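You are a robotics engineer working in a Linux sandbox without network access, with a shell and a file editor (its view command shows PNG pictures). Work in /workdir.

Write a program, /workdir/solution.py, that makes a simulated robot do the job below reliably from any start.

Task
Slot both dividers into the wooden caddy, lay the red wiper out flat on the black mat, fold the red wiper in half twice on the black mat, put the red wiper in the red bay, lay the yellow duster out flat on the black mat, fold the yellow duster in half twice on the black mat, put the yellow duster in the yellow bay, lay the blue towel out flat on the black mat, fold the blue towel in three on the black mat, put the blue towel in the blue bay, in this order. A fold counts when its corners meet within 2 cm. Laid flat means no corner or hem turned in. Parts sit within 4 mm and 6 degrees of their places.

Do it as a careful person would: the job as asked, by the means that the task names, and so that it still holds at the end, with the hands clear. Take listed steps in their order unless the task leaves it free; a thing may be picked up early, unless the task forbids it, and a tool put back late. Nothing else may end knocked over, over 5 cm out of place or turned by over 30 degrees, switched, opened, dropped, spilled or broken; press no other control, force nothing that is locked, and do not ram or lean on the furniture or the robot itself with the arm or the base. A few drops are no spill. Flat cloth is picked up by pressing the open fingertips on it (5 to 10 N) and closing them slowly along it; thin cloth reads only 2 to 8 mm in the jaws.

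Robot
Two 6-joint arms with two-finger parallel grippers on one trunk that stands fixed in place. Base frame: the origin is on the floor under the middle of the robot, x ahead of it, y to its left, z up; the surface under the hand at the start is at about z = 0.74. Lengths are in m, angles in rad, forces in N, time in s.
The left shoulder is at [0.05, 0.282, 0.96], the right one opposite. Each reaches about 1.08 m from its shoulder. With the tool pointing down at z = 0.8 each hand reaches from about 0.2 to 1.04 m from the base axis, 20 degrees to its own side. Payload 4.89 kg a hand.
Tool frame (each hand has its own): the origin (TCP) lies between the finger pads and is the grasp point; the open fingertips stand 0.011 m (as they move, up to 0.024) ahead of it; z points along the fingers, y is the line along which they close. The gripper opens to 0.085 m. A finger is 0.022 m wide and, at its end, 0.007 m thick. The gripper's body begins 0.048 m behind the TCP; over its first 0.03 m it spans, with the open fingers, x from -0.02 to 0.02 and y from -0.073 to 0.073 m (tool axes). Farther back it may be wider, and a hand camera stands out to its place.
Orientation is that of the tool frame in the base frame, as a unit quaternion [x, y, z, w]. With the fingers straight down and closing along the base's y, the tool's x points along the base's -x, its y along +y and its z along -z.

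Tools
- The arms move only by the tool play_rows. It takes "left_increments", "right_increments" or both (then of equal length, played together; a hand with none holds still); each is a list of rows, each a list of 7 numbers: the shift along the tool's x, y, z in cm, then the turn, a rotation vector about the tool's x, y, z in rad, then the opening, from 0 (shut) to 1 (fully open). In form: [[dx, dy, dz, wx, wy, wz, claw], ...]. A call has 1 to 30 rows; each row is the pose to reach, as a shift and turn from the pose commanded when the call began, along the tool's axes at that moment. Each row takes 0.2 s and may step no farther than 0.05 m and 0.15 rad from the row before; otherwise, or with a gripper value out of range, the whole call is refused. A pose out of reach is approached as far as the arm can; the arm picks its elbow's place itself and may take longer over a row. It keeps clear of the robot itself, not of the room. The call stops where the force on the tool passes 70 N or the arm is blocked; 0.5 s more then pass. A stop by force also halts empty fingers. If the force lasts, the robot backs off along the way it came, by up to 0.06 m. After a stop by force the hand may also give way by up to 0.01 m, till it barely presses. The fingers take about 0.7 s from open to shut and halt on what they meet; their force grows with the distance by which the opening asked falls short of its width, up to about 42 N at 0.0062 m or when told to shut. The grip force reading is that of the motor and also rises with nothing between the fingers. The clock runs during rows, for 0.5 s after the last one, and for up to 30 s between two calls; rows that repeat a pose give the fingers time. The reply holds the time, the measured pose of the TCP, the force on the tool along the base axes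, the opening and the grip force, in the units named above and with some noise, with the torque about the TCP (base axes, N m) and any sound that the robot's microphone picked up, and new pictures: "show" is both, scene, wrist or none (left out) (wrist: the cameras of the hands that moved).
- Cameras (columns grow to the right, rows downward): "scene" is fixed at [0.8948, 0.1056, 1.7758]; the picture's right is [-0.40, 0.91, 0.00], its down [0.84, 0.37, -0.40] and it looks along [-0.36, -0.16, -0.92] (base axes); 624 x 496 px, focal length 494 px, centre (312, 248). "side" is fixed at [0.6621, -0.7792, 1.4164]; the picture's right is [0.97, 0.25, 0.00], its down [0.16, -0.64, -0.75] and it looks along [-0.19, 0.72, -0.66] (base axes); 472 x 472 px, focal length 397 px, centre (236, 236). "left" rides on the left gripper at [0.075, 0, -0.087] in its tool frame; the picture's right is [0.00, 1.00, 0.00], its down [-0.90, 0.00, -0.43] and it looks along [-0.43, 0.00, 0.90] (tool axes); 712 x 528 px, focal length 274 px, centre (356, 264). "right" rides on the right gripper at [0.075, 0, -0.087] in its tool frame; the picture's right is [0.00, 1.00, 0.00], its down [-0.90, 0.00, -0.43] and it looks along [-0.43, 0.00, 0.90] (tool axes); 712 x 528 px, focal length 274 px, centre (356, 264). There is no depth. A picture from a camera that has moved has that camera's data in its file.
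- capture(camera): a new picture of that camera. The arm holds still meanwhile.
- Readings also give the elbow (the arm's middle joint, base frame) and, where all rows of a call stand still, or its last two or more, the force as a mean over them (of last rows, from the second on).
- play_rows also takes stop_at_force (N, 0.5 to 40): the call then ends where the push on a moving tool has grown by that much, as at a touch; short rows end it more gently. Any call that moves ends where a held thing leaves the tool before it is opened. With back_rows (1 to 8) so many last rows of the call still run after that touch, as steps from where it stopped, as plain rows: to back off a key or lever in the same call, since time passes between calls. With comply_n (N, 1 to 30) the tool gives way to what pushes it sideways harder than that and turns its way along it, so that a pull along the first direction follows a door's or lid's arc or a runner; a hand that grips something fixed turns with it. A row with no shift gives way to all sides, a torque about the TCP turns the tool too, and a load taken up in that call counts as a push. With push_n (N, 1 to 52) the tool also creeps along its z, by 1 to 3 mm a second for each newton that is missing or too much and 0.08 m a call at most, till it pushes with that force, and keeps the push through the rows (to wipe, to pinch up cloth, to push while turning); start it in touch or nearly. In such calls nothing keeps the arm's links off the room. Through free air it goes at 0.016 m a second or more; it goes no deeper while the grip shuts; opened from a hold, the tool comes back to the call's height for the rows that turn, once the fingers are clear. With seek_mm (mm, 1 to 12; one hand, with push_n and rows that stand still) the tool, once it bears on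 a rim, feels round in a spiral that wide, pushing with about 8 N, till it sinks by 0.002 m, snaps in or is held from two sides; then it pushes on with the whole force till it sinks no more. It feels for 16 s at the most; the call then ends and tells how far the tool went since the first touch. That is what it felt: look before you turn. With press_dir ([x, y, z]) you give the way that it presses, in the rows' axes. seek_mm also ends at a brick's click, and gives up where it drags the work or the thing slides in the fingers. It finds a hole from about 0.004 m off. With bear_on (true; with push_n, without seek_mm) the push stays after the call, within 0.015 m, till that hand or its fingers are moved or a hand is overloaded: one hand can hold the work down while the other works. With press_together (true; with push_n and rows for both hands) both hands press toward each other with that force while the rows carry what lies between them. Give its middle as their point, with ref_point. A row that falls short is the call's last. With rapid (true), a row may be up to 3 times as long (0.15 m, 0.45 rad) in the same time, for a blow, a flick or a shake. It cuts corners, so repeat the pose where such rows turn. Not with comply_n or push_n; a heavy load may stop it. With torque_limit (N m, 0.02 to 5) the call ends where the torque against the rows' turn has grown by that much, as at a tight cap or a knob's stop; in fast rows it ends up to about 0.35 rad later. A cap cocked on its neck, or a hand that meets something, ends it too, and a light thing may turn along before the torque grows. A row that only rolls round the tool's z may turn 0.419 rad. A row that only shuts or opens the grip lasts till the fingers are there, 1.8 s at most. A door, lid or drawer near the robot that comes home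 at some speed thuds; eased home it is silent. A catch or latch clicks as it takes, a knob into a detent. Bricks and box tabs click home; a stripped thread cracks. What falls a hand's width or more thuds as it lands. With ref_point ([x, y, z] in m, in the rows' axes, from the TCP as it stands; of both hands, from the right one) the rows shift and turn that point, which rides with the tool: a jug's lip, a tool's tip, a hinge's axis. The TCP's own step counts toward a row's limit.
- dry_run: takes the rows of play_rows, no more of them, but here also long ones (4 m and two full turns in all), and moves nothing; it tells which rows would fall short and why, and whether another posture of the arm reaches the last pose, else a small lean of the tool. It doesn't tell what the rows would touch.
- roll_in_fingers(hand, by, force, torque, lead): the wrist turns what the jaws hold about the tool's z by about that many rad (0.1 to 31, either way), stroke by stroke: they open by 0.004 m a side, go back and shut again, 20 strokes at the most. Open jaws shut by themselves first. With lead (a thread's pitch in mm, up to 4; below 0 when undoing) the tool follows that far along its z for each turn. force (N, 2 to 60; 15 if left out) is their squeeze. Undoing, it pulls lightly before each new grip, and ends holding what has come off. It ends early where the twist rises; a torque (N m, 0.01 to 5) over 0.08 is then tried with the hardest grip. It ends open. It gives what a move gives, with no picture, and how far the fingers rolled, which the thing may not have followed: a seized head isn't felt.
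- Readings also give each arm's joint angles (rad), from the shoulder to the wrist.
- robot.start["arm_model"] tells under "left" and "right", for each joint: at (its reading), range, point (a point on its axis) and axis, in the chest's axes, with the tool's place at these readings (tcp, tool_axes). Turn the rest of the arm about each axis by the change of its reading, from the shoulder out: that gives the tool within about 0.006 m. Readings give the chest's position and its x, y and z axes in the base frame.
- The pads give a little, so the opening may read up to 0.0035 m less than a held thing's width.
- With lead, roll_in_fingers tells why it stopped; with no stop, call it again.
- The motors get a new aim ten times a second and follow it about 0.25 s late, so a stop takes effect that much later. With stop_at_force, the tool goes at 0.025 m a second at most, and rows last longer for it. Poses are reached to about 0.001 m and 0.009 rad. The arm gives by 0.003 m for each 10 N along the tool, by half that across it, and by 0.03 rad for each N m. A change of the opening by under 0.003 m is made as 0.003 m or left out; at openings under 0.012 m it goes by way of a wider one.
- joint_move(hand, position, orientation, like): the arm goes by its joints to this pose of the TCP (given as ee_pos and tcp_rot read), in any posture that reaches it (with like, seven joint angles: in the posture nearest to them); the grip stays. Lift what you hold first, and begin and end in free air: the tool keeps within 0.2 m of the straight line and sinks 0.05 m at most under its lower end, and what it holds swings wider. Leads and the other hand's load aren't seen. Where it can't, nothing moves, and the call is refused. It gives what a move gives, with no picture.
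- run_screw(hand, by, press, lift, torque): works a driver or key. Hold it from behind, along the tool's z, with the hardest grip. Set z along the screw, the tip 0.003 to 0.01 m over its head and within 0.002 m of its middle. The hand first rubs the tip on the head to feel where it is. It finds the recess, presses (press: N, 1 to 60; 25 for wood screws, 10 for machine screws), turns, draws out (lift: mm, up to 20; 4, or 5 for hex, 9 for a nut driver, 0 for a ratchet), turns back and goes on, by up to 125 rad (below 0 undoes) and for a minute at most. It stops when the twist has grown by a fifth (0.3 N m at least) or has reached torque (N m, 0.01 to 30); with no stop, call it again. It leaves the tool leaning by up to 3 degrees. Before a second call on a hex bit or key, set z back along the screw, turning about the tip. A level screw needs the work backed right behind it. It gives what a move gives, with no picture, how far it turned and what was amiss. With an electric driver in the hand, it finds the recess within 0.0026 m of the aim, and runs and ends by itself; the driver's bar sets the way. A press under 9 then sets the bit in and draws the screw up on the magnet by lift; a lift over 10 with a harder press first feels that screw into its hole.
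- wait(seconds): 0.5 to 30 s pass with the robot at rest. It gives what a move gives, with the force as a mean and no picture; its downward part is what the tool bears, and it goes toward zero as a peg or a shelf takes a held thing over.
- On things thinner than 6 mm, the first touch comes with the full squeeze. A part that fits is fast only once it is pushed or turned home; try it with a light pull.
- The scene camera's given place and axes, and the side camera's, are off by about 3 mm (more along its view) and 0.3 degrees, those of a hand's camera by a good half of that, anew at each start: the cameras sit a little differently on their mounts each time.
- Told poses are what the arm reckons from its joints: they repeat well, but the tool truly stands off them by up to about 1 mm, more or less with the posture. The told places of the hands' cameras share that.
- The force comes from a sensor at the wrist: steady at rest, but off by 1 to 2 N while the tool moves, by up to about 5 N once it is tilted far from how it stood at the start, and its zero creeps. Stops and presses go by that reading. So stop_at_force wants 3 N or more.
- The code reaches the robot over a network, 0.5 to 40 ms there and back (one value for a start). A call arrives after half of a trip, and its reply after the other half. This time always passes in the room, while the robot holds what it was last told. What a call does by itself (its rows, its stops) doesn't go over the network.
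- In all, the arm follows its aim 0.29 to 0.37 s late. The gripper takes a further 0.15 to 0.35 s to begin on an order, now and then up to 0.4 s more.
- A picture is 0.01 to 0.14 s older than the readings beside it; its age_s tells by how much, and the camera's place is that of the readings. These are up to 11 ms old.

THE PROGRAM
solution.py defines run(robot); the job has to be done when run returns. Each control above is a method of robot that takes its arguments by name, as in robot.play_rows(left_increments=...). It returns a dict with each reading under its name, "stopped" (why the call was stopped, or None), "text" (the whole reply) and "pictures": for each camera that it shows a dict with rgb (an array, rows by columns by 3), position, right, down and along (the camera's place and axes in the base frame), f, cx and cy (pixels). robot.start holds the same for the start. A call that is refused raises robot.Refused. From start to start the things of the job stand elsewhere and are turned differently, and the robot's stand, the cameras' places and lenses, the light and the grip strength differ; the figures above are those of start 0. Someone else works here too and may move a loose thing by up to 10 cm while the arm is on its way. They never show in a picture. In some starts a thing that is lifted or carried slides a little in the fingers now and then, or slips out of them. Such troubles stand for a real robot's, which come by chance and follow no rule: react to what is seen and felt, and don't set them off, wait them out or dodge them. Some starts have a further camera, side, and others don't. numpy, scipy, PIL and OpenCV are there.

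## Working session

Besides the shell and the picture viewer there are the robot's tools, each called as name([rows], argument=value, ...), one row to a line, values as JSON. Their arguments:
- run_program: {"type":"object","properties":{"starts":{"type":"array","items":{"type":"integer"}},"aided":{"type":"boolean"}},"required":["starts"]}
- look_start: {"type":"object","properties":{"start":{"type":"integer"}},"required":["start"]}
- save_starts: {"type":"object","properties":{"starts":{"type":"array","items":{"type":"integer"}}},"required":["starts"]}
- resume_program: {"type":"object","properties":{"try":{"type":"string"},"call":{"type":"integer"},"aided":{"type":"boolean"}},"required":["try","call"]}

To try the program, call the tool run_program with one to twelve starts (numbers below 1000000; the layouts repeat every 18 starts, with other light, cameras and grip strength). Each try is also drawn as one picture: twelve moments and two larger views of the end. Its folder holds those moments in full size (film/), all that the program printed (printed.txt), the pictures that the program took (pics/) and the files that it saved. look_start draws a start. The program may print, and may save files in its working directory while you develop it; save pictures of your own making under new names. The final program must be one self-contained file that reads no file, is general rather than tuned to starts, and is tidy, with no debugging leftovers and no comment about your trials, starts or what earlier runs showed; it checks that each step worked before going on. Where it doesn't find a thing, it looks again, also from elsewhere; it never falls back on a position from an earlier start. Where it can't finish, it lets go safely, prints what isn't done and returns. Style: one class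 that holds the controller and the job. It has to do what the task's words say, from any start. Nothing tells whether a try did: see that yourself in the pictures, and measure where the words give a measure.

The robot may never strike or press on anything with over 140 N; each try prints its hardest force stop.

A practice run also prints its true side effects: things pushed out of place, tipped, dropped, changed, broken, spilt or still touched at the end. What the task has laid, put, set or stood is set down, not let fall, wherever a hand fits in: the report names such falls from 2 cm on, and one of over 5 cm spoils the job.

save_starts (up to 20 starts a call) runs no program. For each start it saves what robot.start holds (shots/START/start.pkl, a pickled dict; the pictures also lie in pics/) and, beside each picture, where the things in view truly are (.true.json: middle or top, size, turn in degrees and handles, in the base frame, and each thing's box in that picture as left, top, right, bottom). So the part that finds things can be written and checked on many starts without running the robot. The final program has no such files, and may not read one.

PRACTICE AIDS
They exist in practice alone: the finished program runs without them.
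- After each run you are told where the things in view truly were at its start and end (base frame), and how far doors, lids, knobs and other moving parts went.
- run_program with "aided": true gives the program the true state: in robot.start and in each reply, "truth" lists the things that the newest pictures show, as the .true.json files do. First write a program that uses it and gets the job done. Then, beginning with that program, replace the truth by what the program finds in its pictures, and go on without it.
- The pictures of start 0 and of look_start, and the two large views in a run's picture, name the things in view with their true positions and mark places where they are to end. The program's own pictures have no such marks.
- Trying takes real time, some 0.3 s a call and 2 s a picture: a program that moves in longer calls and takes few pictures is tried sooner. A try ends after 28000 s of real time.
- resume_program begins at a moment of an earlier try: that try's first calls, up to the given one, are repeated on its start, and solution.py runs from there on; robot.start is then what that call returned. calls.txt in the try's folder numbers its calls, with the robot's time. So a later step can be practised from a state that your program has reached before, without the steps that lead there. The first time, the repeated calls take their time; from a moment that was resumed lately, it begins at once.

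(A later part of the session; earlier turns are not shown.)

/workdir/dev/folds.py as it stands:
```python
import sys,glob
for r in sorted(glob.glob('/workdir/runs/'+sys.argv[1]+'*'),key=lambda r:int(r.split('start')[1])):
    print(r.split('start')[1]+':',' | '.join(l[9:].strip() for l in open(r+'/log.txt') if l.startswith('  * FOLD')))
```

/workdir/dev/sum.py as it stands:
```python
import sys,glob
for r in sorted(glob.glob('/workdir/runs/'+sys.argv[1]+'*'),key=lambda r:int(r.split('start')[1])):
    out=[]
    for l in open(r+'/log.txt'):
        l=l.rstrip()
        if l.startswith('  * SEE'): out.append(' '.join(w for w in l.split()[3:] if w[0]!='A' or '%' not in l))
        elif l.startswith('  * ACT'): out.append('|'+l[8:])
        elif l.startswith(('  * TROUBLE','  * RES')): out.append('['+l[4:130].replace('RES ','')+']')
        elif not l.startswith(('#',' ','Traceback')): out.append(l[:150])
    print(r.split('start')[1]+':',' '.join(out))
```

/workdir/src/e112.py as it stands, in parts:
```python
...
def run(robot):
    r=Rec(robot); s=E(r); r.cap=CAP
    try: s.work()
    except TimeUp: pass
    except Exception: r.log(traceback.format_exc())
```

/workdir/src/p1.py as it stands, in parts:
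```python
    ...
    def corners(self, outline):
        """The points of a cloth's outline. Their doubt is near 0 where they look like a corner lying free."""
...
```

run_program(starts=[36,38,40,42,43,44,45,47,49,51,52,53], aided=true)

```text
start 36: the program ran to its end; ended at 1101 s after 648 calls; force stops 0; side effects: wp wiper is still touched; picture: runs/112_start36/film.png
truly, at the start (base frame, m): long divider middle [0.747, -0.226, 0.772], turned -93.0 degrees; short divider middle [0.707, -0.224, 0.772], turned -93.0 degrees; red wiper middle [0.679, 0.157, 0.757], its own corners [[0.66, 0.254, 0.741], [0.626, 0.16, 0.741], [0.69, 0.133, 0.756], [0.663, 0.202, 0.76]], 22% lying open; black mat top [0.412, 0.125, 0.744], turned -90.0 degrees; red bay top [0.372, -0.155, 0.746], turned -90.0 degrees; yellow duster middle [0.84, 0.041, 0.757], its own corners [[0.856, 0.148, 0.744], [0.843, 0.069, 0.741], [0.777, -0.064, 0.741], [0.908, 0.047, 0.741]], 27% lying open; yellow bay top [0.562, -0.155, 0.746], turned -90.0 degrees; blue towel middle [0.606, 0.414, 0.757], its own corners [[0.647, 0.501, 0.741], [0.653, 0.398, 0.741], [0.601, 0.326, 0.741], [0.5, 0.364, 0.741]], 27% lying open; blue bay top [0.467, -0.31, 0.746], turned -90.0 degrees; wooden caddy middle [0.467, -0.225, 0.762], turned -90.0 degrees; divider rest middle [0.727, -0.225, 0.752], turned -93.0 degrees; red scrap tray middle [0.627, 0.565, 0.756], turned -90.0 degrees
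truly, at the end (base frame, m): long divider middle [0.467, -0.242, 0.77], turned -180.0 degrees; short divider middle [0.468, -0.157, 0.77], turned -90.0 degrees; red wiper middle [0.605, -0.025, 1.016], its own corners [[0.65, -0.115, 0.903], [0.596, -0.081, 1.046], [0.572, 0.111, 1.073], [0.601, -0.095, 1.061]], 18% lying open; black mat top [0.412, 0.125, 0.744], turned -90.0 degrees; red bay top [0.373, -0.156, 0.746], turned -90.0 degrees; yellow duster middle [0.84, 0.041, 0.757], its own corners [[0.856, 0.148, 0.744], [0.843, 0.069, 0.741], [0.777, -0.064, 0.741], [0.908, 0.047, 0.741]], 27% lying open; yellow bay top [0.563, -0.155, 0.746], turned -90.0 degrees; blue towel middle [0.606, 0.414, 0.757], its own corners [[0.647, 0.501, 0.741], [0.653, 0.398, 0.741], [0.601, 0.326, 0.741], [0.5, 0.364, 0.741]], 27% lying open; blue bay top [0.468, -0.31, 0.746], turned -90.0 degrees; divider rest middle [0.726, -0.224, 0.752], turned -92.0 degrees; wooden caddy middle [0.468, -0.225, 0.762], turned -90.0 degrees
trouble: the corners of the red cloth do not meet
trouble: the corners of the red cloth do not meet

start 38: the program ran to its end; ended at 1108 s after 621 calls; force stops 0; side effects: wp duster is still touched; picture: runs/112_start38/film.png
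truly, at the start (base frame, m): long divider middle [0.865, -0.258, 0.772], turned -88.0 degrees; short divider middle [0.825, -0.259, 0.772], turned -88.0 degrees; red wiper middle [0.769, 0.092, 0.758], its own corners [[0.74, 0.187, 0.756], [0.711, 0.093, 0.741], [0.817, 0.056, 0.741], [0.773, 0.172, 0.741]], 27% lying open; black mat top [0.512, 0.075, 0.744], turned -90.0 degrees; red bay top [0.472, -0.205, 0.746], turned -90.0 degrees; yellow duster middle [0.967, 0.114, 0.754], its own corners [[0.963, 0.228, 0.741], [0.952, 0.137, 0.74], [0.959, -0.035, 0.741], [0.984, 0.149, 0.75]], 25% lying open; yellow bay top [0.662, -0.205, 0.746], turned -90.0 degrees; blue towel middle [0.684, 0.349, 0.756], its own corners [[0.716, 0.425, 0.741], [0.714, 0.32, 0.741], [0.681, 0.248, 0.741], [0.562, 0.387, 0.742]], 35% lying open; blue bay top [0.567, -0.36, 0.746], turned -90.0 degrees; wooden caddy middle [0.567, -0.275, 0.762], turned -90.0 degrees; red scrap tray middle [0.727, 0.515, 0.756], turned -90.0 degrees; divider rest middle [0.845, -0.259, 0.752], turned -88.0 degrees
truly, at the end (base frame, m): long divider middle [0.566, -0.291, 0.77], turned -180.0 degrees; short divider middle [0.567, -0.206, 0.77], turned -90.0 degrees; red wiper middle [0.454, -0.209, 0.751], its own corners [[0.389, -0.268, 0.751], [0.395, -0.269, 0.752], [0.398, -0.274, 0.747], [0.389, -0.261, 0.75]], 27% lying open; black mat top [0.512, 0.075, 0.744], turned -90.0 degrees; red bay top [0.472, -0.205, 0.746], turned -90.0 degrees; yellow duster middle [0.619, 0.012, 1.056], its own corners [[0.648, 0.001, 0.924], [0.581, 0.039, 1.08], [0.612, 0.054, 1.07], [0.65, -0.03, 0.932]], 13% lying open; yellow bay top [0.662, -0.204, 0.746], turned -90.0 degrees; blue towel middle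 [0.684, 0.349, 0.756], its own corners [[0.716, 0.425, 0.741], [0.714, 0.32, 0.741], [0.681, 0.248, 0.741], [0.562, 0.387, 0.742]], 35% lying open; blue bay top [0.567, -0.36, 0.746], turned -90.0 degrees; wooden caddy middle [0.567, -0.274, 0.762], turned -90.0 degrees; divider rest middle [0.843, -0.259, 0.752], turned -89.0 degrees
trouble: the corners of the yellow cloth do not meet
trouble: the corners of the yellow cloth do not meet
trouble: the corners of the yellow cloth do not meet

start 40: the program ran to its end; ended at 1101 s after 638 calls; force stops 0; side effects: none; picture: runs/112_start40/film.png
truly, at the start (base frame, m): long divider middle [0.807, -0.295, 0.772], turned -84.0 degrees; short divider middle [0.767, -0.3, 0.772], turned -84.0 degrees; red wiper middle [0.713, 0.046, 0.756], its own corners [[0.658, 0.137, 0.741], [0.666, 0.048, 0.741], [0.756, 0.022, 0.741], [0.737, 0.111, 0.743]], 22% lying open; black mat top [0.462, 0.025, 0.744], turned -90.0 degrees; red bay top [0.422, -0.255, 0.746], turned -90.0 degrees; yellow duster middle [0.926, 0.033, 0.754], its own corners [[0.902, 0.148, 0.741], [0.901, 0.06, 0.741], [0.915, -0.089, 0.741], [1.004, 0.056, 0.741]], 30% lying open; yellow bay top [0.612, -0.255, 0.746], turned -90.0 degrees; blue towel middle [0.677, 0.297, 0.757], its own corners [[0.746, 0.383, 0.741], [0.73, 0.27, 0.741], [0.674, 0.213, 0.741], [0.557, 0.255, 0.741]], 30% lying open; blue bay top [0.517, -0.41, 0.746], turned -90.0 degrees; wooden caddy middle [0.517, -0.325, 0.762], turned -90.0 degrees; divider rest middle [0.787, -0.298, 0.752], turned -84.0 degrees; red scrap tray middle [0.677, 0.465, 0.756], turned -90.0 degrees; short stitching lock middle [0.672, -0.64, 0.748], turned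 -96.0 degrees
truly, at the end (base frame, m): long divider middle [0.516, -0.339, 0.77], turned 0.0 degrees; short divider middle [0.516, -0.255, 0.77], turned 90.0 degrees; red wiper middle [0.402, -0.253, 0.751], its own corners [[0.33, -0.305, 0.757], [0.333, -0.306, 0.755], [0.337, -0.306, 0.752], [0.351, -0.316, 0.762]], 27% lying open; black mat top [0.462, 0.025, 0.744], turned -90.0 degrees; red bay top [0.421, -0.254, 0.746], turned -90.0 degrees; yellow duster middle [0.453, 0.047, 0.746], its own corners [[0.334, -0.081, 0.75], [0.578, -0.073, 0.745], [0.572, 0.18, 0.745], [0.331, 0.166, 0.756]], 95% lying open; yellow bay top [0.611, -0.253, 0.746], turned -90.0 degrees; blue towel middle [0.677, 0.297, 0.757], its own corners [[0.746, 0.383, 0.741], [0.73, 0.27, 0.741], [0.674, 0.213, 0.741], [0.557, 0.255, 0.741]], 30% lying open; blue bay top [0.516, -0.408, 0.746], turned -90.0 degrees; wooden caddy middle [0.516, -0.323, 0.762], turned -90.0 degrees; divider rest middle [0.786, -0.298, 0.752], turned -84.0 degrees
trouble: the corners of the yellow cloth do not meet
trouble: the corners of the yellow cloth do not meet
trouble: the corners of the yellow cloth do not meet

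start 42: the program ran to its end; ended at 1101 s after 660 calls; force stops 0; side effects: wp wiper is still touched; picture: runs/112_start42/film.png
truly, at the start (base frame, m): long divider middle [0.863, -0.186, 0.772], turned -86.0 degrees; short divider middle [0.823, -0.189, 0.772], turned -86.0 degrees; red wiper middle [0.763, 0.116, 0.756], its own corners [[0.716, 0.207, 0.741], [0.713, 0.114, 0.741], [0.804, 0.081, 0.741], [0.779, 0.192, 0.741]], 25% lying open; black mat top [0.512, 0.075, 0.744], turned -90.0 degrees; red bay top [0.472, -0.205, 0.746], turned -90.0 degrees; yellow duster middle [0.978, 0.13, 0.754], its own corners [[0.94, 0.242, 0.741], [0.98, 0.147, 0.74], [0.982, 0.005, 0.741], [1.061, 0.168, 0.741]], 35% lying open; yellow bay top [0.662, -0.205, 0.746], turned -90.0 degrees; blue towel middle [0.725, 0.375, 0.756], its own corners [[0.765, 0.456, 0.741], [0.782, 0.364, 0.742], [0.708, 0.29, 0.741], [0.63, 0.365, 0.741]], 28% lying open; blue bay top [0.567, -0.36, 0.746], turned -90.0 degrees; red scrap tray middle [0.727, 0.515, 0.756], turned -90.0 degrees; blue impeller middle [0.677, 0.64, 0.758], turned -78.0 degrees; cracked impeller middle [0.787, 0.64, 0.758], turned -90.0 degrees; short stitching lock middle [0.722, -0.59, 0.748], turned -96.0 degrees; long stitching lock middle [0.722, -0.64, 0.748], turned -90.0 degrees; medium stitching lock middle [0.722, -0.69, 0.748], turned -84.0 degrees
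truly, at the end (base frame, m): long divider middle [0.57, -0.29, 0.77], turned -180.0 degrees; short divider middle [0.57, -0.206, 0.77], turned -90.0 degrees; red wiper middle [0.626, 0.041, 1.096], its own corners [[0.637, 0.068, 0.935], [0.599, -0.03, 1.061], [0.586, 0.023, 1.253], [0.64, 0.081, 1.027]], 9% lying open; black mat top [0.512, 0.075, 0.744], turned -90.0 degrees; red bay top [0.476, -0.204, 0.746], turned -90.0 degrees; yellow duster middle [0.978, 0.13, 0.754], its own corners [[0.94, 0.242, 0.741], [0.98, 0.147, 0.74], [0.982, 0.005, 0.741], [1.061, 0.168, 0.741]], 35% lying open; yellow bay top [0.666, -0.204, 0.746], turned -90.0 degrees; blue towel middle [0.725, 0.375, 0.756], its own corners [[0.765, 0.456, 0.741], [0.782, 0.364, 0.742], [0.708, 0.29, 0.741], [0.63, 0.365, 0.741]], 28% lying open; blue bay top [0.571, -0.359, 0.746], turned -90.0 degrees; wooden caddy middle [0.571, -0.274, 0.762], turned -90.0 degrees; divider rest middle [0.843, -0.187, 0.752], turned -86.0 degrees
trouble: the corners of the red cloth do not meet
trouble: the corners of the red cloth do not meet
trouble: a pose is out of reach

start 43: the program ran to its end; ended at 1101 s after 672 calls; force stops 0; side effects: none; picture: runs/112_start43/film.png
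truly, at the start (base frame, m): long divider middle [0.693, -0.311, 0.772], turned -100.0 degrees; short divider middle [0.653, -0.304, 0.772], turned -100.0 degrees; red wiper middle [0.625, -0.038, 0.756], its own corners [[0.586, 0.06, 0.76], [0.564, -0.023, 0.741], [0.666, -0.074, 0.741], [0.629, 0.037, 0.743]], 24% lying open; black mat top [0.362, -0.025, 0.744], turned -90.0 degrees; red bay top [0.322, -0.305, 0.746], turned -90.0 degrees; yellow duster middle [0.802, -0.02, 0.753], its own corners [[0.811, 0.097, 0.741], [0.782, 0.006, 0.74], [0.746, -0.125, 0.741], [0.829, 0.009, 0.778]], 23% lying open; yellow bay top [0.512, -0.305, 0.746], turned -90.0 degrees; blue towel middle [0.586, 0.245, 0.757], its own corners [[0.622, 0.317, 0.741], [0.583, 0.241, 0.741], [0.557, 0.151, 0.741], [0.473, 0.203, 0.741]], 27% lying open; blue bay top [0.417, -0.46, 0.746], turned -90.0 degrees; divider rest middle [0.673, -0.308, 0.752], turned -100.0 degrees; red scrap tray middle [0.577, 0.415, 0.756], turned -90.0 degrees; wooden caddy middle [0.417, -0.375, 0.762], turned -90.0 degrees; long stitching lock middle [0.702, -0.69, 0.748], turned -87.0 degrees; short stitching lock middle [0.572, -0.69, 0.748], turned -96.0 degrees; medium stitching lock middle [0.702, -0.74, 0.748], turned -93.0 degrees
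truly, at the end (base frame, m): long divider middle [0.418, -0.392, 0.77], turned 180.0 degrees; short divider middle [0.418, -0.307, 0.77], turned 90.0 degrees; red wiper middle [0.36, -0.019, 0.746], its own corners [[0.476, -0.155, 0.745], [0.226, -0.135, 0.747], [0.242, 0.119, 0.746], [0.497, 0.1, 0.747]], 99% lying open; black mat top [0.362, -0.025, 0.744], turned -90.0 degrees; red bay top [0.324, -0.306, 0.746], turned -90.0 degrees; yellow duster middle [0.802, -0.02, 0.753], its own corners [[0.811, 0.097, 0.741], [0.782, 0.006, 0.74], [0.746, -0.125, 0.741], [0.829, 0.009, 0.778]], 23% lying open; yellow bay top [0.514, -0.306, 0.746], turned -90.0 degrees; blue towel middle [0.586, 0.245, 0.757], its own corners [[0.622, 0.317, 0.741], [0.583, 0.241, 0.741], [0.557, 0.151, 0.741], [0.473, 0.203, 0.741]], 27% lying open; blue bay top [0.418, -0.461, 0.746], turned -90.0 degrees; wooden caddy middle [0.418, -0.375, 0.762], turned -90.0 degrees; divider rest middle [0.673, -0.308, 0.752], turned -100.0 degrees; short stitching lock middle [0.572, -0.69, 0.748], turned -96.0 degrees
trouble: a pose is out of reach
trouble: a pose is out of reach
trouble: the corners of the red cloth do not meet
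trouble: the corners of the red cloth do not meet
trouble: no second corner of the cloth could be taken
trouble: a pose is out of reach
trouble: a pose is out of reach
trouble: a pose is out of reach
trouble: a pose is out of reach
trouble: a pose is out of reach
trouble: a pose is out of reach
trouble: a pose is out of reach
trouble: a pose is out of reach
trouble: a pose is out of reach
trouble: a pose is out of reach
trouble: a pose is out of reach
trouble: a pose is out of reach

start 44: the program ran to its end; ended at 1100 s after 667 calls; force stops 0; side effects: wp wiper is still touched; picture: runs/112_start44/film.png
truly, at the start (base frame, m): long divider middle [0.868, -0.218, 0.772], turned -72.0 degrees; short divider middle [0.83, -0.231, 0.772], turned -72.0 degrees; red wiper middle [0.775, 0.135, 0.758], its own corners [[0.716, 0.222, 0.758], [0.71, 0.139, 0.742], [0.831, 0.1, 0.741], [0.793, 0.207, 0.741]], 24% lying open; black mat top [0.512, 0.125, 0.744], turned -90.0 degrees; red bay top [0.472, -0.155, 0.746], turned -90.0 degrees; yellow duster middle [0.973, 0.147, 0.753], its own corners [[0.956, 0.261, 0.741], [0.949, 0.17, 0.74], [0.94, 0.021, 0.741], [0.976, 0.174, 0.763]], 23% lying open; yellow bay top [0.662, -0.155, 0.746], turned -90.0 degrees; blue towel middle [0.685, 0.417, 0.757], its own corners [[0.704, 0.509, 0.741], [0.726, 0.396, 0.741], [0.666, 0.329, 0.741], [0.572, 0.373, 0.741]], 26% lying open; blue bay top [0.567, -0.31, 0.746], turned -90.0 degrees; long stitching lock middle [0.722, -0.59, 0.748], turned -90.0 degrees; short stitching lock middle [0.722, -0.54, 0.748], turned -96.0 degrees; medium stitching lock middle [0.722, -0.64, 0.748], turned -84.0 degrees; red scrap tray middle [0.727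, 0.565, 0.756], turned -90.0 degrees
truly, at the end (base frame, m): long divider middle [0.571, -0.238, 0.77], turned 0.0 degrees; short divider middle [0.573, -0.153, 0.77], turned 90.0 degrees; red wiper middle [0.604, -0.05, 1.089], its own corners [[0.596, -0.015, 1.236], [0.564, -0.035, 1.025], [0.676, -0.038, 0.939], [0.591, -0.038, 1.052]], 10% lying open; black mat top [0.512, 0.125, 0.744], turned -90.0 degrees; red bay top [0.477, -0.151, 0.746], turned -90.0 degrees; yellow duster middle [0.973, 0.147, 0.753], its own corners [[0.956, 0.261, 0.741], [0.949, 0.17, 0.74], [0.94, 0.021, 0.741], [0.976, 0.174, 0.763]], 23% lying open; yellow bay top [0.667, -0.152, 0.746], turned -90.0 degrees; blue towel middle [0.685, 0.417, 0.757], its own corners [[0.704, 0.509, 0.741], [0.726, 0.396, 0.741], [0.666, 0.329, 0.741], [0.572, 0.373, 0.741]], 26% lying open; blue bay top [0.571, -0.307, 0.746], turned -90.0 degrees; wooden caddy middle [0.572, -0.221, 0.762], turned -90.0 degrees
trouble: the short divider does not go in as it is held
trouble: the corners of the red cloth do not meet
trouble: the corners of the red cloth do not meet
trouble: no second corner of the cloth could be taken

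start 45: the program ran to its end; ended at 1102 s after 671 calls; force stops 0; side effects: wp wiper is still touched; picture: runs/112_start45/film.png
truly, at the start (base frame, m): long divider middle [0.884, -0.261, 0.772], turned -75.0 degrees; short divider middle [0.845, -0.272, 0.772], turned -75.0 degrees; red wiper middle [0.755, 0.108, 0.756], its own corners [[0.705, 0.199, 0.759], [0.694, 0.117, 0.741], [0.8, 0.088, 0.741], [0.738, 0.187, 0.745]], 21% lying open; black mat top [0.512, 0.075, 0.744], turned -90.0 degrees; red bay top [0.472, -0.205, 0.746], turned -90.0 degrees; yellow duster middle [0.954, 0.109, 0.756], its own corners [[0.992, 0.213, 0.743], [0.954, 0.131, 0.74], [0.879, 0.003, 0.741], [0.961, 0.138, 0.777]], 23% lying open; yellow bay top [0.662, -0.205, 0.746], turned -90.0 degrees; blue towel middle [0.748, 0.371, 0.756], its own corners [[0.781, 0.459, 0.741], [0.807, 0.351, 0.742], [0.753, 0.256, 0.744], [0.641, 0.367, 0.741]], 29% lying open; blue bay top [0.567, -0.36, 0.746], turned -90.0 degrees; red scrap tray middle [0.727, 0.515, 0.756], turned -90.0 degrees; short stitching lock middle [0.722, -0.59, 0.748], turned -96.0 degrees; long stitching lock middle [0.722, -0.64, 0.748], turned -90.0 degrees; medium stitching lock middle [0.722, -0.69, 0.748], turned -84.0 degrees; blue impeller middle [0.677, 0.64, 0.758], turned -78.0 degrees; wooden caddy middle [0.567, -0.275, 0.762], turned -90.0 degrees
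truly, at the end (base frame, m): long divider middle [0.569, -0.292, 0.77], turned 0.0 degrees; short divider middle [0.569, -0.207, 0.77], turned 90.0 degrees; red wiper middle [0.595, -0.018, 1.027], its own corners [[0.597, -0.177, 0.975], [0.609, 0.028, 0.91], [0.619, 0.122, 1.072], [0.608, -0.071, 1.012]], 12% lying open; black mat top [0.512, 0.075, 0.744], turned -90.0 degrees; red bay top [0.474, -0.205, 0.746], turned -90.0 degrees; yellow duster middle [0.954, 0.109, 0.756], its own corners [[0.992, 0.213, 0.743], [0.954, 0.131, 0.74], [0.879, 0.003, 0.741], [0.961, 0.138, 0.777]], 23% lying open; yellow bay top [0.664, -0.206, 0.746], turned -90.0 degrees; blue towel middle [0.748, 0.371, 0.756], its own corners [[0.781, 0.459, 0.741], [0.807, 0.351, 0.742], [0.753, 0.256, 0.744], [0.641, 0.367, 0.741]], 29% lying open; blue bay top [0.569, -0.361, 0.746], turned -90.0 degrees; wooden caddy middle [0.569, -0.275, 0.762], turned -90.0 degrees
trouble: the corners of the red cloth do not meet
trouble: no second corner of the cloth could be taken
trouble: the corners of the red cloth do not meet

start 47: the program ran to its end; ended at 1101 s after 664 calls; force stops 0; side effects: wp wiper is still touched; picture: runs/112_start47/film.png
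truly, at the start (base frame, m): long divider middle [0.863, -0.236, 0.772], turned -90.0 degrees; short divider middle [0.823, -0.236, 0.772], turned -90.0 degrees; red wiper middle [0.771, 0.061, 0.756], its own corners [[0.714, 0.152, 0.755], [0.718, 0.065, 0.741], [0.816, 0.028, 0.741], [0.743, 0.113, 0.764]], 23% lying open; black mat top [0.512, 0.075, 0.744], turned -90.0 degrees; red bay top [0.472, -0.205, 0.746], turned -90.0 degrees; yellow duster middle [0.967, 0.074, 0.756], its own corners [[0.954, 0.179, 0.741], [0.952, 0.088, 0.741], [0.941, -0.056, 0.741], [1.036, 0.113, 0.741]], 29% lying open; yellow bay top [0.662, -0.205, 0.746], turned -90.0 degrees; blue towel middle [0.729, 0.341, 0.755], its own corners [[0.731, 0.411, 0.748], [0.772, 0.351, 0.742], [0.783, 0.266, 0.741], [0.625, 0.291, 0.741]], 27% lying open; blue bay top [0.567, -0.36, 0.746], turned -90.0 degrees; wooden caddy middle [0.567, -0.275, 0.762], turned -90.0 degrees
truly, at the end (base frame, m): long divider middle [0.566, -0.289, 0.77], turned -180.0 degrees; short divider middle [0.566, -0.205, 0.77], turned -90.0 degrees; red wiper middle [0.626, -0.012, 1.049], its own corners [[0.647, -0.051, 0.956], [0.592, -0.034, 1.157], [0.584, -0.039, 1.145], [0.638, -0.085, 0.962]], 10% lying open; black mat top [0.512, 0.075, 0.744], turned -90.0 degrees; red bay top [0.471, -0.203, 0.746], turned -90.0 degrees; yellow duster middle [0.967, 0.074, 0.756], its own corners [[0.954, 0.179, 0.741], [0.952, 0.088, 0.741], [0.941, -0.056, 0.741], [1.036, 0.113, 0.741]], 29% lying open; yellow bay top [0.661, -0.203, 0.746], turned -90.0 degrees; blue towel middle [0.729, 0.341, 0.755], its own corners [[0.731, 0.411, 0.748], [0.772, 0.351, 0.742], [0.783, 0.266, 0.741], [0.625, 0.291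, 0.741]], 27% lying open; blue bay top [0.566, -0.358, 0.746], turned -90.0 degrees
trouble: the corners of the red cloth do not meet
trouble: the corners of the red cloth do not meet
trouble: a pose is out of reach
trouble: the corners of the red cloth do not meet
trouble: something slipped out of the fingers

start 49: the program ran to its end; ended at 1101 s after 723 calls; force stops 0; side effects: wp wiper is still touched; picture: runs/112_start49/film.png
truly, at the start (base frame, m): long divider middle [0.814, -0.199, 0.772], turned -106.0 degrees; short divider middle [0.776, -0.188, 0.772], turned -106.0 degrees; red wiper middle [0.714, 0.115, 0.757], its own corners [[0.704, 0.214, 0.757], [0.666, 0.129, 0.741], [0.761, 0.063, 0.741], [0.705, 0.186, 0.771]], 22% lying open; black mat top [0.462, 0.125, 0.744], turned -90.0 degrees; red bay top [0.422, -0.155, 0.746], turned -90.0 degrees; yellow duster middle [0.938, 0.139, 0.755], its own corners [[0.928, 0.249, 0.741], [0.933, 0.16, 0.74], [0.888, 0.014, 0.741], [1.014, 0.173, 0.741]], 31% lying open; yellow bay top [0.612, -0.155, 0.746], turned -90.0 degrees; blue towel middle [0.704, 0.371, 0.755], its own corners [[0.749, 0.463, 0.741], [0.742, 0.341, 0.741], [0.699, 0.274, 0.743], [0.719, 0.409, 0.774]], 25% lying open; blue bay top [0.517, -0.31, 0.746], turned -90.0 degrees; wooden caddy middle [0.517, -0.225, 0.762], turned -90.0 degrees; divider rest middle [0.795, -0.194, 0.752], turned -106.0 degrees; red scrap tray middle [0.677, 0.565, 0.756], turned -90.0 degrees
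truly, at the end (base frame, m): long divider middle [0.522, -0.243, 0.77], turned 180.0 degrees; short divider middle [0.522, -0.158, 0.77], turned -90.0 degrees; red wiper middle [0.617, 0.003, 0.979], its own corners [[0.598, -0.1, 0.845], [0.621, -0.016, 0.894], [0.6, 0.08, 1.06], [0.6, -0.092, 1.102]], 10% lying open; black mat top [0.462, 0.125, 0.744], turned -90.0 degrees; red bay top [0.427, -0.157, 0.746], turned -90.0 degrees; yellow duster middle [0.938, 0.139, 0.755], its own corners [[0.928, 0.249, 0.741], [0.933, 0.16, 0.74], [0.888, 0.014, 0.741], [1.014, 0.173, 0.741]], 31% lying open; yellow bay top [0.617, -0.157, 0.746], turned -90.0 degrees; blue towel middle [0.704, 0.371, 0.755], its own corners [[0.749, 0.463, 0.741], [0.742, 0.341, 0.741], [0.699, 0.274, 0.743], [0.719, 0.409, 0.773]], 25% lying open; blue bay top [0.522, -0.312, 0.746], turned -90.0 degrees; wooden caddy middle [0.522, -0.226, 0.762], turned -90.0 degrees; divider rest middle [0.795, -0.194, 0.752], turned -106.0 degrees
trouble: the corners of the red cloth do not meet
trouble: no second corner of the cloth could be taken

start 51: the program ran to its end; ended at 1101 s after 651 calls; force stops 0; side effects: wp wiper is still touched; picture: runs/112_start51/film.png
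truly, at the start (base frame, m): long divider middle [0.793, -0.23, 0.772], turned -92.0 degrees; short divider middle [0.753, -0.229, 0.772], turned -92.0 degrees; red wiper middle [0.727, 0.124, 0.761], its own corners [[0.665, 0.208, 0.743], [0.676, 0.13, 0.743], [0.775, 0.104, 0.741], [0.733, 0.179, 0.76]], 20% lying open; black mat top [0.462, 0.075, 0.744], turned -90.0 degrees; red bay top [0.422, -0.205, 0.746], turned -90.0 degrees; yellow duster middle [0.897, 0.102, 0.757], its own corners [[0.878, 0.208, 0.742], [0.885, 0.115, 0.74], [0.927, -0.027, 0.744], [0.898, 0.158, 0.771]], 20% lying open; yellow bay top [0.612, -0.205, 0.746], turned -90.0 degrees; blue towel middle [0.677, 0.322, 0.755], its own corners [[0.695, 0.39, 0.742], [0.727, 0.312, 0.741], [0.661, 0.234, 0.741], [0.554, 0.298, 0.741]], 27% lying open; blue bay top [0.517, -0.36, 0.746], turned -90.0 degrees; red scrap tray middle [0.677, 0.515, 0.756], turned -90.0 degrees; short stitching lock middle [0.672, -0.59, 0.748], turned -96.0 degrees; long stitching lock middle [0.672, -0.64, 0.748], turned -90.0 degrees; medium stitching lock middle [0.672, -0.69, 0.748], turned -84.0 degrees; blue impeller middle [0.627, 0.64, 0.758], turned -78.0 degrees; wooden caddy middle [0.517, -0.275, 0.762], turned -90.0 degrees
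truly, at the end (base frame, m): long divider middle [0.517, -0.292, 0.77], turned -180.0 degrees; short divider middle [0.518, -0.207, 0.77], turned -90.0 degrees; red wiper middle [0.459, 0.088, 0.746], its own corners [[0.339, -0.047, 0.745], [0.593, -0.031, 0.745], [0.575, 0.222, 0.745], [0.327, 0.206, 0.745]], 98% lying open; black mat top [0.462, 0.075, 0.744], turned -90.0 degrees; red bay top [0.422, -0.206, 0.746], turned -90.0 degrees; yellow duster middle [0.897, 0.102, 0.757], its own corners [[0.878, 0.208, 0.742], [0.885, 0.115, 0.74], [0.927, -0.027, 0.744], [0.898, 0.158, 0.771]], 20% lying open; yellow bay top [0.612, -0.205, 0.746], turned -90.0 degrees; blue towel middle [0.677, 0.322, 0.755], its own corners [[0.695, 0.39, 0.742], [0.727, 0.312, 0.741], [0.661, 0.235, 0.741], [0.554, 0.298, 0.741]], 27% lying open; blue bay top [0.518, -0.361, 0.746], turned -90.0 degrees; wooden caddy middle [0.518, -0.275, 0.762], turned -90.0 degrees; divider rest middle [0.773, -0.229, 0.752], turned -92.0 degrees
trouble: the corners of the red cloth do not meet
trouble: the corners of the red cloth do not meet
trouble: no second corner of the cloth could be taken

start 52: the program ran to its end; ended at 1148 s after 693 calls; force stops 0; side effects: wp wiper is still touched; picture: runs/112_start52/film.png
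truly, at the start (base frame, m): long divider middle [0.833, -0.249, 0.772], turned -85.0 degrees; short divider middle [0.793, -0.253, 0.772], turned -85.0 degrees; red wiper middle [0.713, 0.085, 0.758], its own corners [[0.685, 0.17, 0.751], [0.662, 0.088, 0.741], [0.788, 0.043, 0.741], [0.701, 0.175, 0.743]], 23% lying open; black mat top [0.462, 0.075, 0.744], turned -90.0 degrees; red bay top [0.422, -0.205, 0.746], turned -90.0 degrees; yellow duster middle [0.925, 0.059, 0.755], its own corners [[0.903, 0.165, 0.741], [0.899, 0.078, 0.74], [0.92, -0.073, 0.741], [0.989, 0.104, 0.741]], 30% lying open; yellow bay top [0.612, -0.205, 0.746], turned -90.0 degrees; blue towel middle [0.685, 0.354, 0.757], its own corners [[0.741, 0.423, 0.741], [0.747, 0.33, 0.741], [0.664, 0.27, 0.741], [0.565, 0.336, 0.741]], 27% lying open; blue bay top [0.517, -0.36, 0.746], turned -90.0 degrees; red scrap tray middle [0.677, 0.515, 0.756], turned -90.0 degrees; wooden caddy middle [0.517, -0.275, 0.762], turned -90.0 degrees; divider rest middle [0.813, -0.251, 0.752], turned -85.0 degrees; blue impeller middle [0.627, 0.64, 0.758], turned -78.0 degrees; cracked impeller middle [0.737, 0.64, 0.758], turned -90.0 degrees
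truly, at the end (base frame, m): long divider middle [0.518, -0.293, 0.77], turned 0.0 degrees; short divider middle [0.518, -0.208, 0.77], turned 90.0 degrees; red wiper middle [0.622, 0.046, 1.066], its own corners [[0.604, 0.073, 0.934], [0.611, 0.101, 0.941], [0.648, 0.009, 1.147], [0.651, -0.012, 1.128]], 9% lying open; black mat top [0.462, 0.075, 0.744], turned -90.0 degrees; red bay top [0.423, -0.207, 0.746], turned -90.0 degrees; yellow duster middle [0.925, 0.059, 0.755], its own corners [[0.903, 0.165, 0.741], [0.899, 0.078, 0.74], [0.92, -0.073, 0.741], [0.989, 0.104, 0.741]], 30% lying open; yellow bay top [0.613, -0.206, 0.746], turned -90.0 degrees; blue towel middle [0.685, 0.354, 0.757], its own corners [[0.741, 0.423, 0.741], [0.747, 0.33, 0.741], [0.664, 0.27, 0.741], [0.565, 0.336, 0.741]], 27% lying open; blue bay top [0.518, -0.362, 0.746], turned -90.0 degrees; wooden caddy middle [0.518, -0.276, 0.762], turned -90.0 degrees; divider rest middle [0.814, -0.251, 0.752], turned -85.0 degrees
trouble: something slipped out of the fingers
trouble: the corners of the red cloth do not meet
trouble: the corners of the red cloth do not meet
trouble: the corners of the red cloth do not meet

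start 53: the program ran to its end; ended at 1104 s after 626 calls; force stops 0; side effects: wp duster is still touched; picture: runs/112_start53/film.png
truly, at the start (base frame, m): long divider middle [0.754, -0.154, 0.772], turned -110.0 degrees; short divider middle [0.717, -0.141, 0.772], turned -110.0 degrees; red wiper middle [0.683, 0.217, 0.758], its own corners [[0.639, 0.307, 0.758], [0.635, 0.213, 0.741], [0.721, 0.196, 0.741], [0.661, 0.285, 0.748]], 20% lying open; black mat top [0.412, 0.175, 0.744], turned -90.0 degrees; red bay top [0.372, -0.105, 0.746], turned -90.0 degrees; yellow duster middle [0.912, 0.21, 0.753], its own corners [[0.871, 0.312, 0.741], [0.905, 0.226, 0.74], [0.951, 0.083, 0.741], [0.953, 0.276, 0.741]], 31% lying open; yellow bay top [0.562, -0.105, 0.746], turned -90.0 degrees; blue towel middle [0.669, 0.463, 0.756], its own corners [[0.7, 0.544, 0.741], [0.724, 0.439, 0.741], [0.664, 0.376, 0.741], [0.562, 0.444, 0.743]], 25% lying open; blue bay top [0.467, -0.26, 0.746], turned -90.0 degrees; divider rest middle [0.735, -0.147, 0.752], turned -110.0 degrees; wooden caddy middle [0.467, -0.175, 0.762], turned -90.0 degrees; red scrap tray middle [0.627, 0.615, 0.756], turned -90.0 degrees; short stitching lock middle [0.622, -0.49, 0.748], turned -96.0 degrees; long stitching lock middle [0.752, -0.49, 0.748], turned -87.0 degrees; long stitching lock middle [0.622, -0.54, 0.748], turned -90.0 degrees
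truly, at the end (base frame, m): long divider middle [0.468, -0.19, 0.77], turned 180.0 degrees; short divider middle [0.468, -0.105, 0.77], turned -90.0 degrees; red wiper middle [0.355, -0.106, 0.75], its own corners [[0.295, -0.165, 0.75], [0.304, -0.166, 0.758], [0.301, -0.171, 0.747], [0.294, -0.168, 0.747]], 27% lying open; black mat top [0.412, 0.175, 0.744], turned -90.0 degrees; red bay top [0.374, -0.104, 0.746], turned -90.0 degrees; yellow duster middle [0.37, 0.17, 0.748], its own corners [[0.477, 0.3, 0.745], [0.481, 0.045, 0.746], [0.295, 0.043, 0.745], [0.316, 0.272, 0.745]], 71% lying open; yellow bay top [0.564, -0.104, 0.746], turned -90.0 degrees; blue towel middle [0.669, 0.463, 0.756], its own corners [[0.7, 0.544, 0.741], [0.724, 0.439, 0.741], [0.664, 0.376, 0.741], [0.562, 0.444, 0.743]], 25% lying open; blue bay top [0.468, -0.259, 0.746], turned -90.0 degrees; wooden caddy middle [0.469, -0.173, 0.762], turned -90.0 degrees
trouble: the corners of the red cloth do not meet
trouble: the corners of the red cloth do not meet
```

```bash
cd /workdir; python3 dev/folds.py 112 | sed 's/ d2[0-9]* F[0-9]//g'; cat > dev/flat.py <<'E'
import sys,subprocess,re
for l in subprocess.run(['python3','/workdir/dev/sum.py',sys.argv[1]],capture_output=True,text=True).stdout.split('\n'):
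    l=re.sub(r'\[(over|A|B|in) [^\]]*\] |\[\[.*?\]\] |\[done long \d+\] ','',l); l=re.sub(r'TROUBLE the corners.*?meet','X',l); l=l.replace('TROUBLE a pose is out of reach','REACH').replace('TROUBLE no second corner of the cloth could be taken','NO2')
    l=re.sub(r' n0\.[0-9]','-',l); l=re.sub(r' (o[\d./]+|n[\d.]+|d\d+|F-?\d+\??|b-?\d+|!)(?= |$)','',l); l=re.sub(r' \|Lo\d+','l',l); l=re.sub(r' \|Sh\d+','h',l); l=re.sub(r'\|s\d:\d+ ','s',l); l=l.replace('%','').replace('|','').replace('P ','P')
    print(l[:700])
E
python3 dev/flat.py 112
```

```text
36: air L2,-3 R-24,-1 | down L4,-3 R26,0 h26 | Q255/127/257/130 a4 o2.7/9.5 L0,-2 R27,1 h14 | c1.3 | air 5,5 -2,9 -6,4 2,-19 | down -9,8 2,-20 6,4 0,8 =31 h30 | Q130/129/130/140 a4 o3.5 o10.5 -8,9 2,-20 7,5 0,7 =31 h16 | air L-7,-6 R-16,-18 | down L5,4 R20,13 h24 | Q256/128/255/128 a2 o2.7/2.5 L1,3 R17,10 h10 | c0.8 | air -2,9 -2,4 10,-3 -6,-11 | down -4,9 -5,-11 -2,4 10,-3 =24 h31 | Q127/129/131/140 a8 o3.5 o4.0 -4,9 -4,-10 -2,4 10,-3 =24 h24
38: air L-1,5 R-9,5 | down L3,2 R14,-4 h26 | Q254/128/257/130 a4 o2.9/7.9 L1,3 R15,-6 h14 | c0.8 | air 4,-1 -4,2 -5,6 5,-7 | down 4,0 -10,8 6,-10 1,1 =24 h28 | Q127/133/136/134 a7 o3.1 o3.6 4,0 -10,8 6,-10 0,1 =24 h20 | air 2,2 -6,-2 0,6 6,-6 | down -6,6 4,-7 4,0 -2,1 =16 h25 | BAY o2.9 -5,6 4,-7 4,0 -2,1 =16 h25 | air L-2,5 R7,-1 | down L2,-2 R10,-4 h26 | Q255/130/259/119 a6 o2.4/2.9 L0,1 R7,-3 h20 | air L-2,6 R21,-4 | down L-5,3 R25,-9 h20 | Q257/127/261/130 a14 o1.9/1.9 L-3,2 R23,-14 h13 | air L9,9 R11,2 | down L-14,-6 R11,-1 h20 | Q252/129/258/130 a9 o6.5/2.4 L-12,-8 R6,-3 h13
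40: air L0,5 R5,2 | down L3,3 R-1,3 h27 | Q258/129/260/128 a3 o2.7/2.3 L3,3 R-1,2 h11 | c1.3 | air 6,5 7,-3 -4,0 -10,-3 | down 7,-5 -7,-1 7,1 -7,4 =19 h31 | Q127/131/133/137 a4 o3.4 o4.2 6,-5 7,2 -8,0 -5,4 =18 h18 | air 8,-2 4,0 5,-10 -18,12 | down 1,-2 5,-2 8,-3 -13,7 =24 h25 | BAY o8.7 1,-2 5,-2 8,-3 -13,8 =24 h23 | air L13,13 R-5,-14 | down L-9,-8 R0,-9 h25 | Q256/129/262/125 a8 o1.9/1.9 L11,10 R-1,-9 h12 | air L15,13 R2,-16 | down L-15,-11 R1,-10 h23 | Q256/133/257/120 a12 o8.4/2.3 L22,17 R-4,-8 h20 | air L15,11 R1,9 | down L17,14 R0,9 h19 | Q261/136/254/116 a9 o8.0/2.3 L19,13 R1,10 h12
42: air L2,5 R-1,-1 | down L0,-3 R2,-2 h26 | Q257/131/257/115 a5 o2.4/3.6 L0,-2 R0,-2 h22 | air L-13,-7 R-1,2 | down L-16,-8 R1,5 h23 | Q257/135/259/116 a4 o8.8/3.2 L-4,-5 R-2,3 h21
43: air L1,10 R12,-9 | down L2,10 R14,-7 h28 | Q258/127/260/128 a6 o2.5/9.4 L2,11 R17,-9 h13 | air L18,9 R-1,11 | down L15,7 R3,-12 h23 | Q258/135/257/119 a8 o8.6/4.0 L20,10 R-1,-11 h20
44: air L11,6 R-16,-1 | down L16,6 R18,-3 h23 | Q257/133/254/130 a4 o8.5/8.5 L16,4 R19,-3 h13 | c-5.2 | air 5,6 15,-24 -3,-4 -18,22 | down 8,11 10,-31 0,-1 -18,22 =60 h32 | Q133/136/150/132 a9 o2.7 o7.3 8,11 9,-31 1,-1 -17,22 =59 h18 | air L-9,6 R-4,5 | down L14,-4 R-9,5 h24 | Q250/126/259/131 a6 o8.0/2.7 L14,0 R-3,5 h13
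45: air L-12,5 R-2,0 | down L11,-6 R1,-1 h27 | Q255/125/260/126 a6 o2.3/2.3 L11,-6 R1,-1 h10 | air L-7,-3 R-8,-8 | down L6,4 R-5,-8 h19 | Q259/114/257/116 a4 o4.0/4.0 L4,4 R-7,-8 h15
47: air L7,0 R0,-1 | down L5,2 R2,-2 h18 | Q255/115/256/115 a4 o3.2/3.2 L4,2 R2,-2 h12 | air L4,2 R-1,-6 | down L1,-1 R1,-5 h19 | Q251/112/261/118 a4 o3.2/3.2 L0,0 R-3,-3 h20 | air L2,4 R-9,2 | down L0,-2 R9,-4 h27 | Q253/125/259/129 a3 o3.2/2.7 L0,-2 R6,-4 h11 | c1.5 | air -5,6 -5,-1 5,-1 6,-4 | down -8,4 6,-5 6,-2 -4,2 =18 h31 | Q125/129/133/138 a5 o3.5 o4.5 -9,4 6,-6 6,-2 -4,2 =18 h23
49: air L0,-4 R-3,-14 | down L-2,-5 R0,-7 h21 | Q253/132/263/116 a7 o2.3/3.0 L-1,-4 R3,-8 h22
51: air L-1,6 R-13,8 | down L5,-5 R-16,6 h20 | Q252/116/261/136 a8 o3.5/8.0 L2,-5 R16,-11 h21 | air L-1,3 R2,5 | down L0,3 R2,0 h27 | Q255/134/257/113 a6 o2.4/3.5 L1,4 R3,0 h21
52: air L-27,-25 R-18,-17 | down L-34,-20 R-18,-15 h29 | Q259/139/253/123 a16 o3.6/2.4 L-30,-21 R-17,-15 h25 | air L-5,4 R9,3 | down L-2,0 R9,0 h26 | Q256/127/255/129 a11 o2.4/3.6 L-2,3 R6,-1 h12 | air L-4,3 R2,-12 | down L0,-1 R0,-6 h29 | Q252/131/258/119 a5 o2.8/2.4 L0,-1 R5,-7 h19
53: air L-4,-7 R-10,9 | down L4,10 R-13,12 h22 | Q258/112/265/132 a12 o3.5/2.4 L3,10 R-18,14 h16 | air L-2,0 R-2,-4 | down L3,1 R0,-1 h19 | Q257/114/255/116 a5 o3.2/3.5 L1,2 R0,-2 h16 | air L8,-6 R-3,-1 | down L2,0 R3,-3 h29 | Q257/127/255/127 a2 o2.8/2.8 L2,0 R3,-3 h10 | c0.8 | air 2,-3 -1,3 -5,1 3,-1 | down -8,1 1,-1 4,-2 2,1 =12 h31 | Q127/131/130/134 a4 o3.2 o4.6 -7,2 2,-1 4,-1 2,1 =11 h13 | air 2,-3 -5,-1 -2,4 4,0 | down -2,4 5,0 4,-2 -6,-2 =16 h22 | BAY o3.2 -2,4 4,0 4,-2 -6,-2 =15 h21
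36: [done short 150] 22 Slh 49 Sh 49 Sh 78 P80 P97 s97 s98 s98 [flat 446] 51 27 [X] 27 Slh 82 Sh 96 P96 s97 s97 s98 s99 s99 [flat 752] 52 26 [X] 26 Slllh 87 P81 Sh 84 Sh
38: [done short 149] 27 Slh 80 P96 s95 s96 [flat 298] 50 26 [done red 412] 25 Sh 42 Sh 37 Sh 75 P96 s97 s98 s100 [flat 665] 49 [X] 49 Sl-h 93 s98 [flat 799] 52 [X] 52 Sh 89 s89 s91 P93 s95 s96 s98 [flat 987] 51 [X] 51 Sll
40: [done short 151] 22 Sh 43 Sh 41 Slh 95 s98 s100 [flat 381] 52 26 [done red 493] 30 Slh 76 P97 s98 s100 [flat 639] 51 [X] 51 Sh 97 s98 [flat 743] 49 [X] 49 Sh 96 s98 s99 s99 [flat 874] 51 [X] 51 Sllh 91 P90 P91 s95 s3:15
42: [done short 153] 25 Slh 52 Sll-h 34 Sh 88 P85 P86 P84 Slh 84 P98 s98 s98 [flat 627] 48 [X] 48 Sllh 90 P97 s98 s99 s99 [flat 850] 49 [X] 49 Sl-lh 87 P[REACH] 40 Sll
43: [done short 151] 24 Sl-h 60 P96 s98 s[REACH] 98 s[REACH] 98 s98 s99 [flat 330] 51 [X] 51 Sh-h 44 Sh 50 Sh 95 s97 s100 [flat 580] 51 [X] 51 Slll-l-l-l [NO2]- 22 Slllh-h 85 P95 s99 s[REACH] 99 s[REACH] 99 s[REACH] 99 s[REACH] 99 s[REACH] 99 s[REACH] 99 s[REACH] 99 s[REACH] 99 s[REACH] 99 s[REACH] 99 s[REACH] 99 s[REACH]
44: [TROUBLE the short divider does not go in as it is held] [done short 237] 24 Slh 83 Sh 93 P94 s97 s99 s100 [flat 454] 52 29 [X] 29 Slh 90 P97 s100 [flat 661] 50 [X] 50 Slll-l-l-l [NO2]- 28 Slh 35 Sh 49 Slh-
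45: [done short 156] 21 Slh 78 P97 s97 s99 [flat 302] 51 [X] 51 Slll-l-l-l [NO2]- 22 Slh-h 86 Sh 97 s99 P93 s95 s96 s98 [flat 762] 46 [X] 46 Slllh-h 78 P94 Sh 89 Sh
47: [done short 152] 23 Sh 64 P96 s97 s99 [flat 264] 47 [X] 47 Sh 80 P97 s99 s99 [flat 408] 46 [X] 46 Sllh-h 91 s91 s91 P88 P[REACH] 31 Sl-lh 92 P93 s95 s96 s97 s99 [flat 839] 51 26 [X] 26 Sllll [TROUBLE something slipped out of the fingers] 21 Sl
49: [done short 153] 22 Slh-h-lh 96 s97 s98 [flat 340] 49 [X] 49 Sll-lll-l [NO2] 24 Slh 65 Sh-h-lh 43 Slh-h 81 Sh-h 41 Slllh
51: [done short 148] 20 Sh 77 P96 s98 s99 [flat 267] 50 [X] 50 Sllh 82 P94 s96 s98 [flat 480] 48 [X] 48 Sllllll [NO2] 26 Slh 47 Sh 44 Slh 91 P96 s100 s99 s98 s97 s98 P95 s96 s96 s4:11
52: [TROUBLE something slipped out of the fingers] [done short 196] 23 Sllh 44 S 45 Slh 97 P95 s98 s100 s99 [flat 494] 51 [X] 51 Sllllh 52 Sh 77 P93 s97 s99 [flat 828] 50 [X] 50 Sh-h 78 Sh-h 98 [flat 1027] 49 [X] 49 Sll
53: [done short 148] 20 Slh 73 P95 s96 s97 s98 [flat 309] 48 [X] 48 Slh 81 P94 s96 s97 s99 [flat 505] 47 [X] 47 Slllh 83 P92 P86 P92 Sh 76 Sh 67 P95 s98 [flat 931] 50 27 [done red 1042] 31 Sh
```

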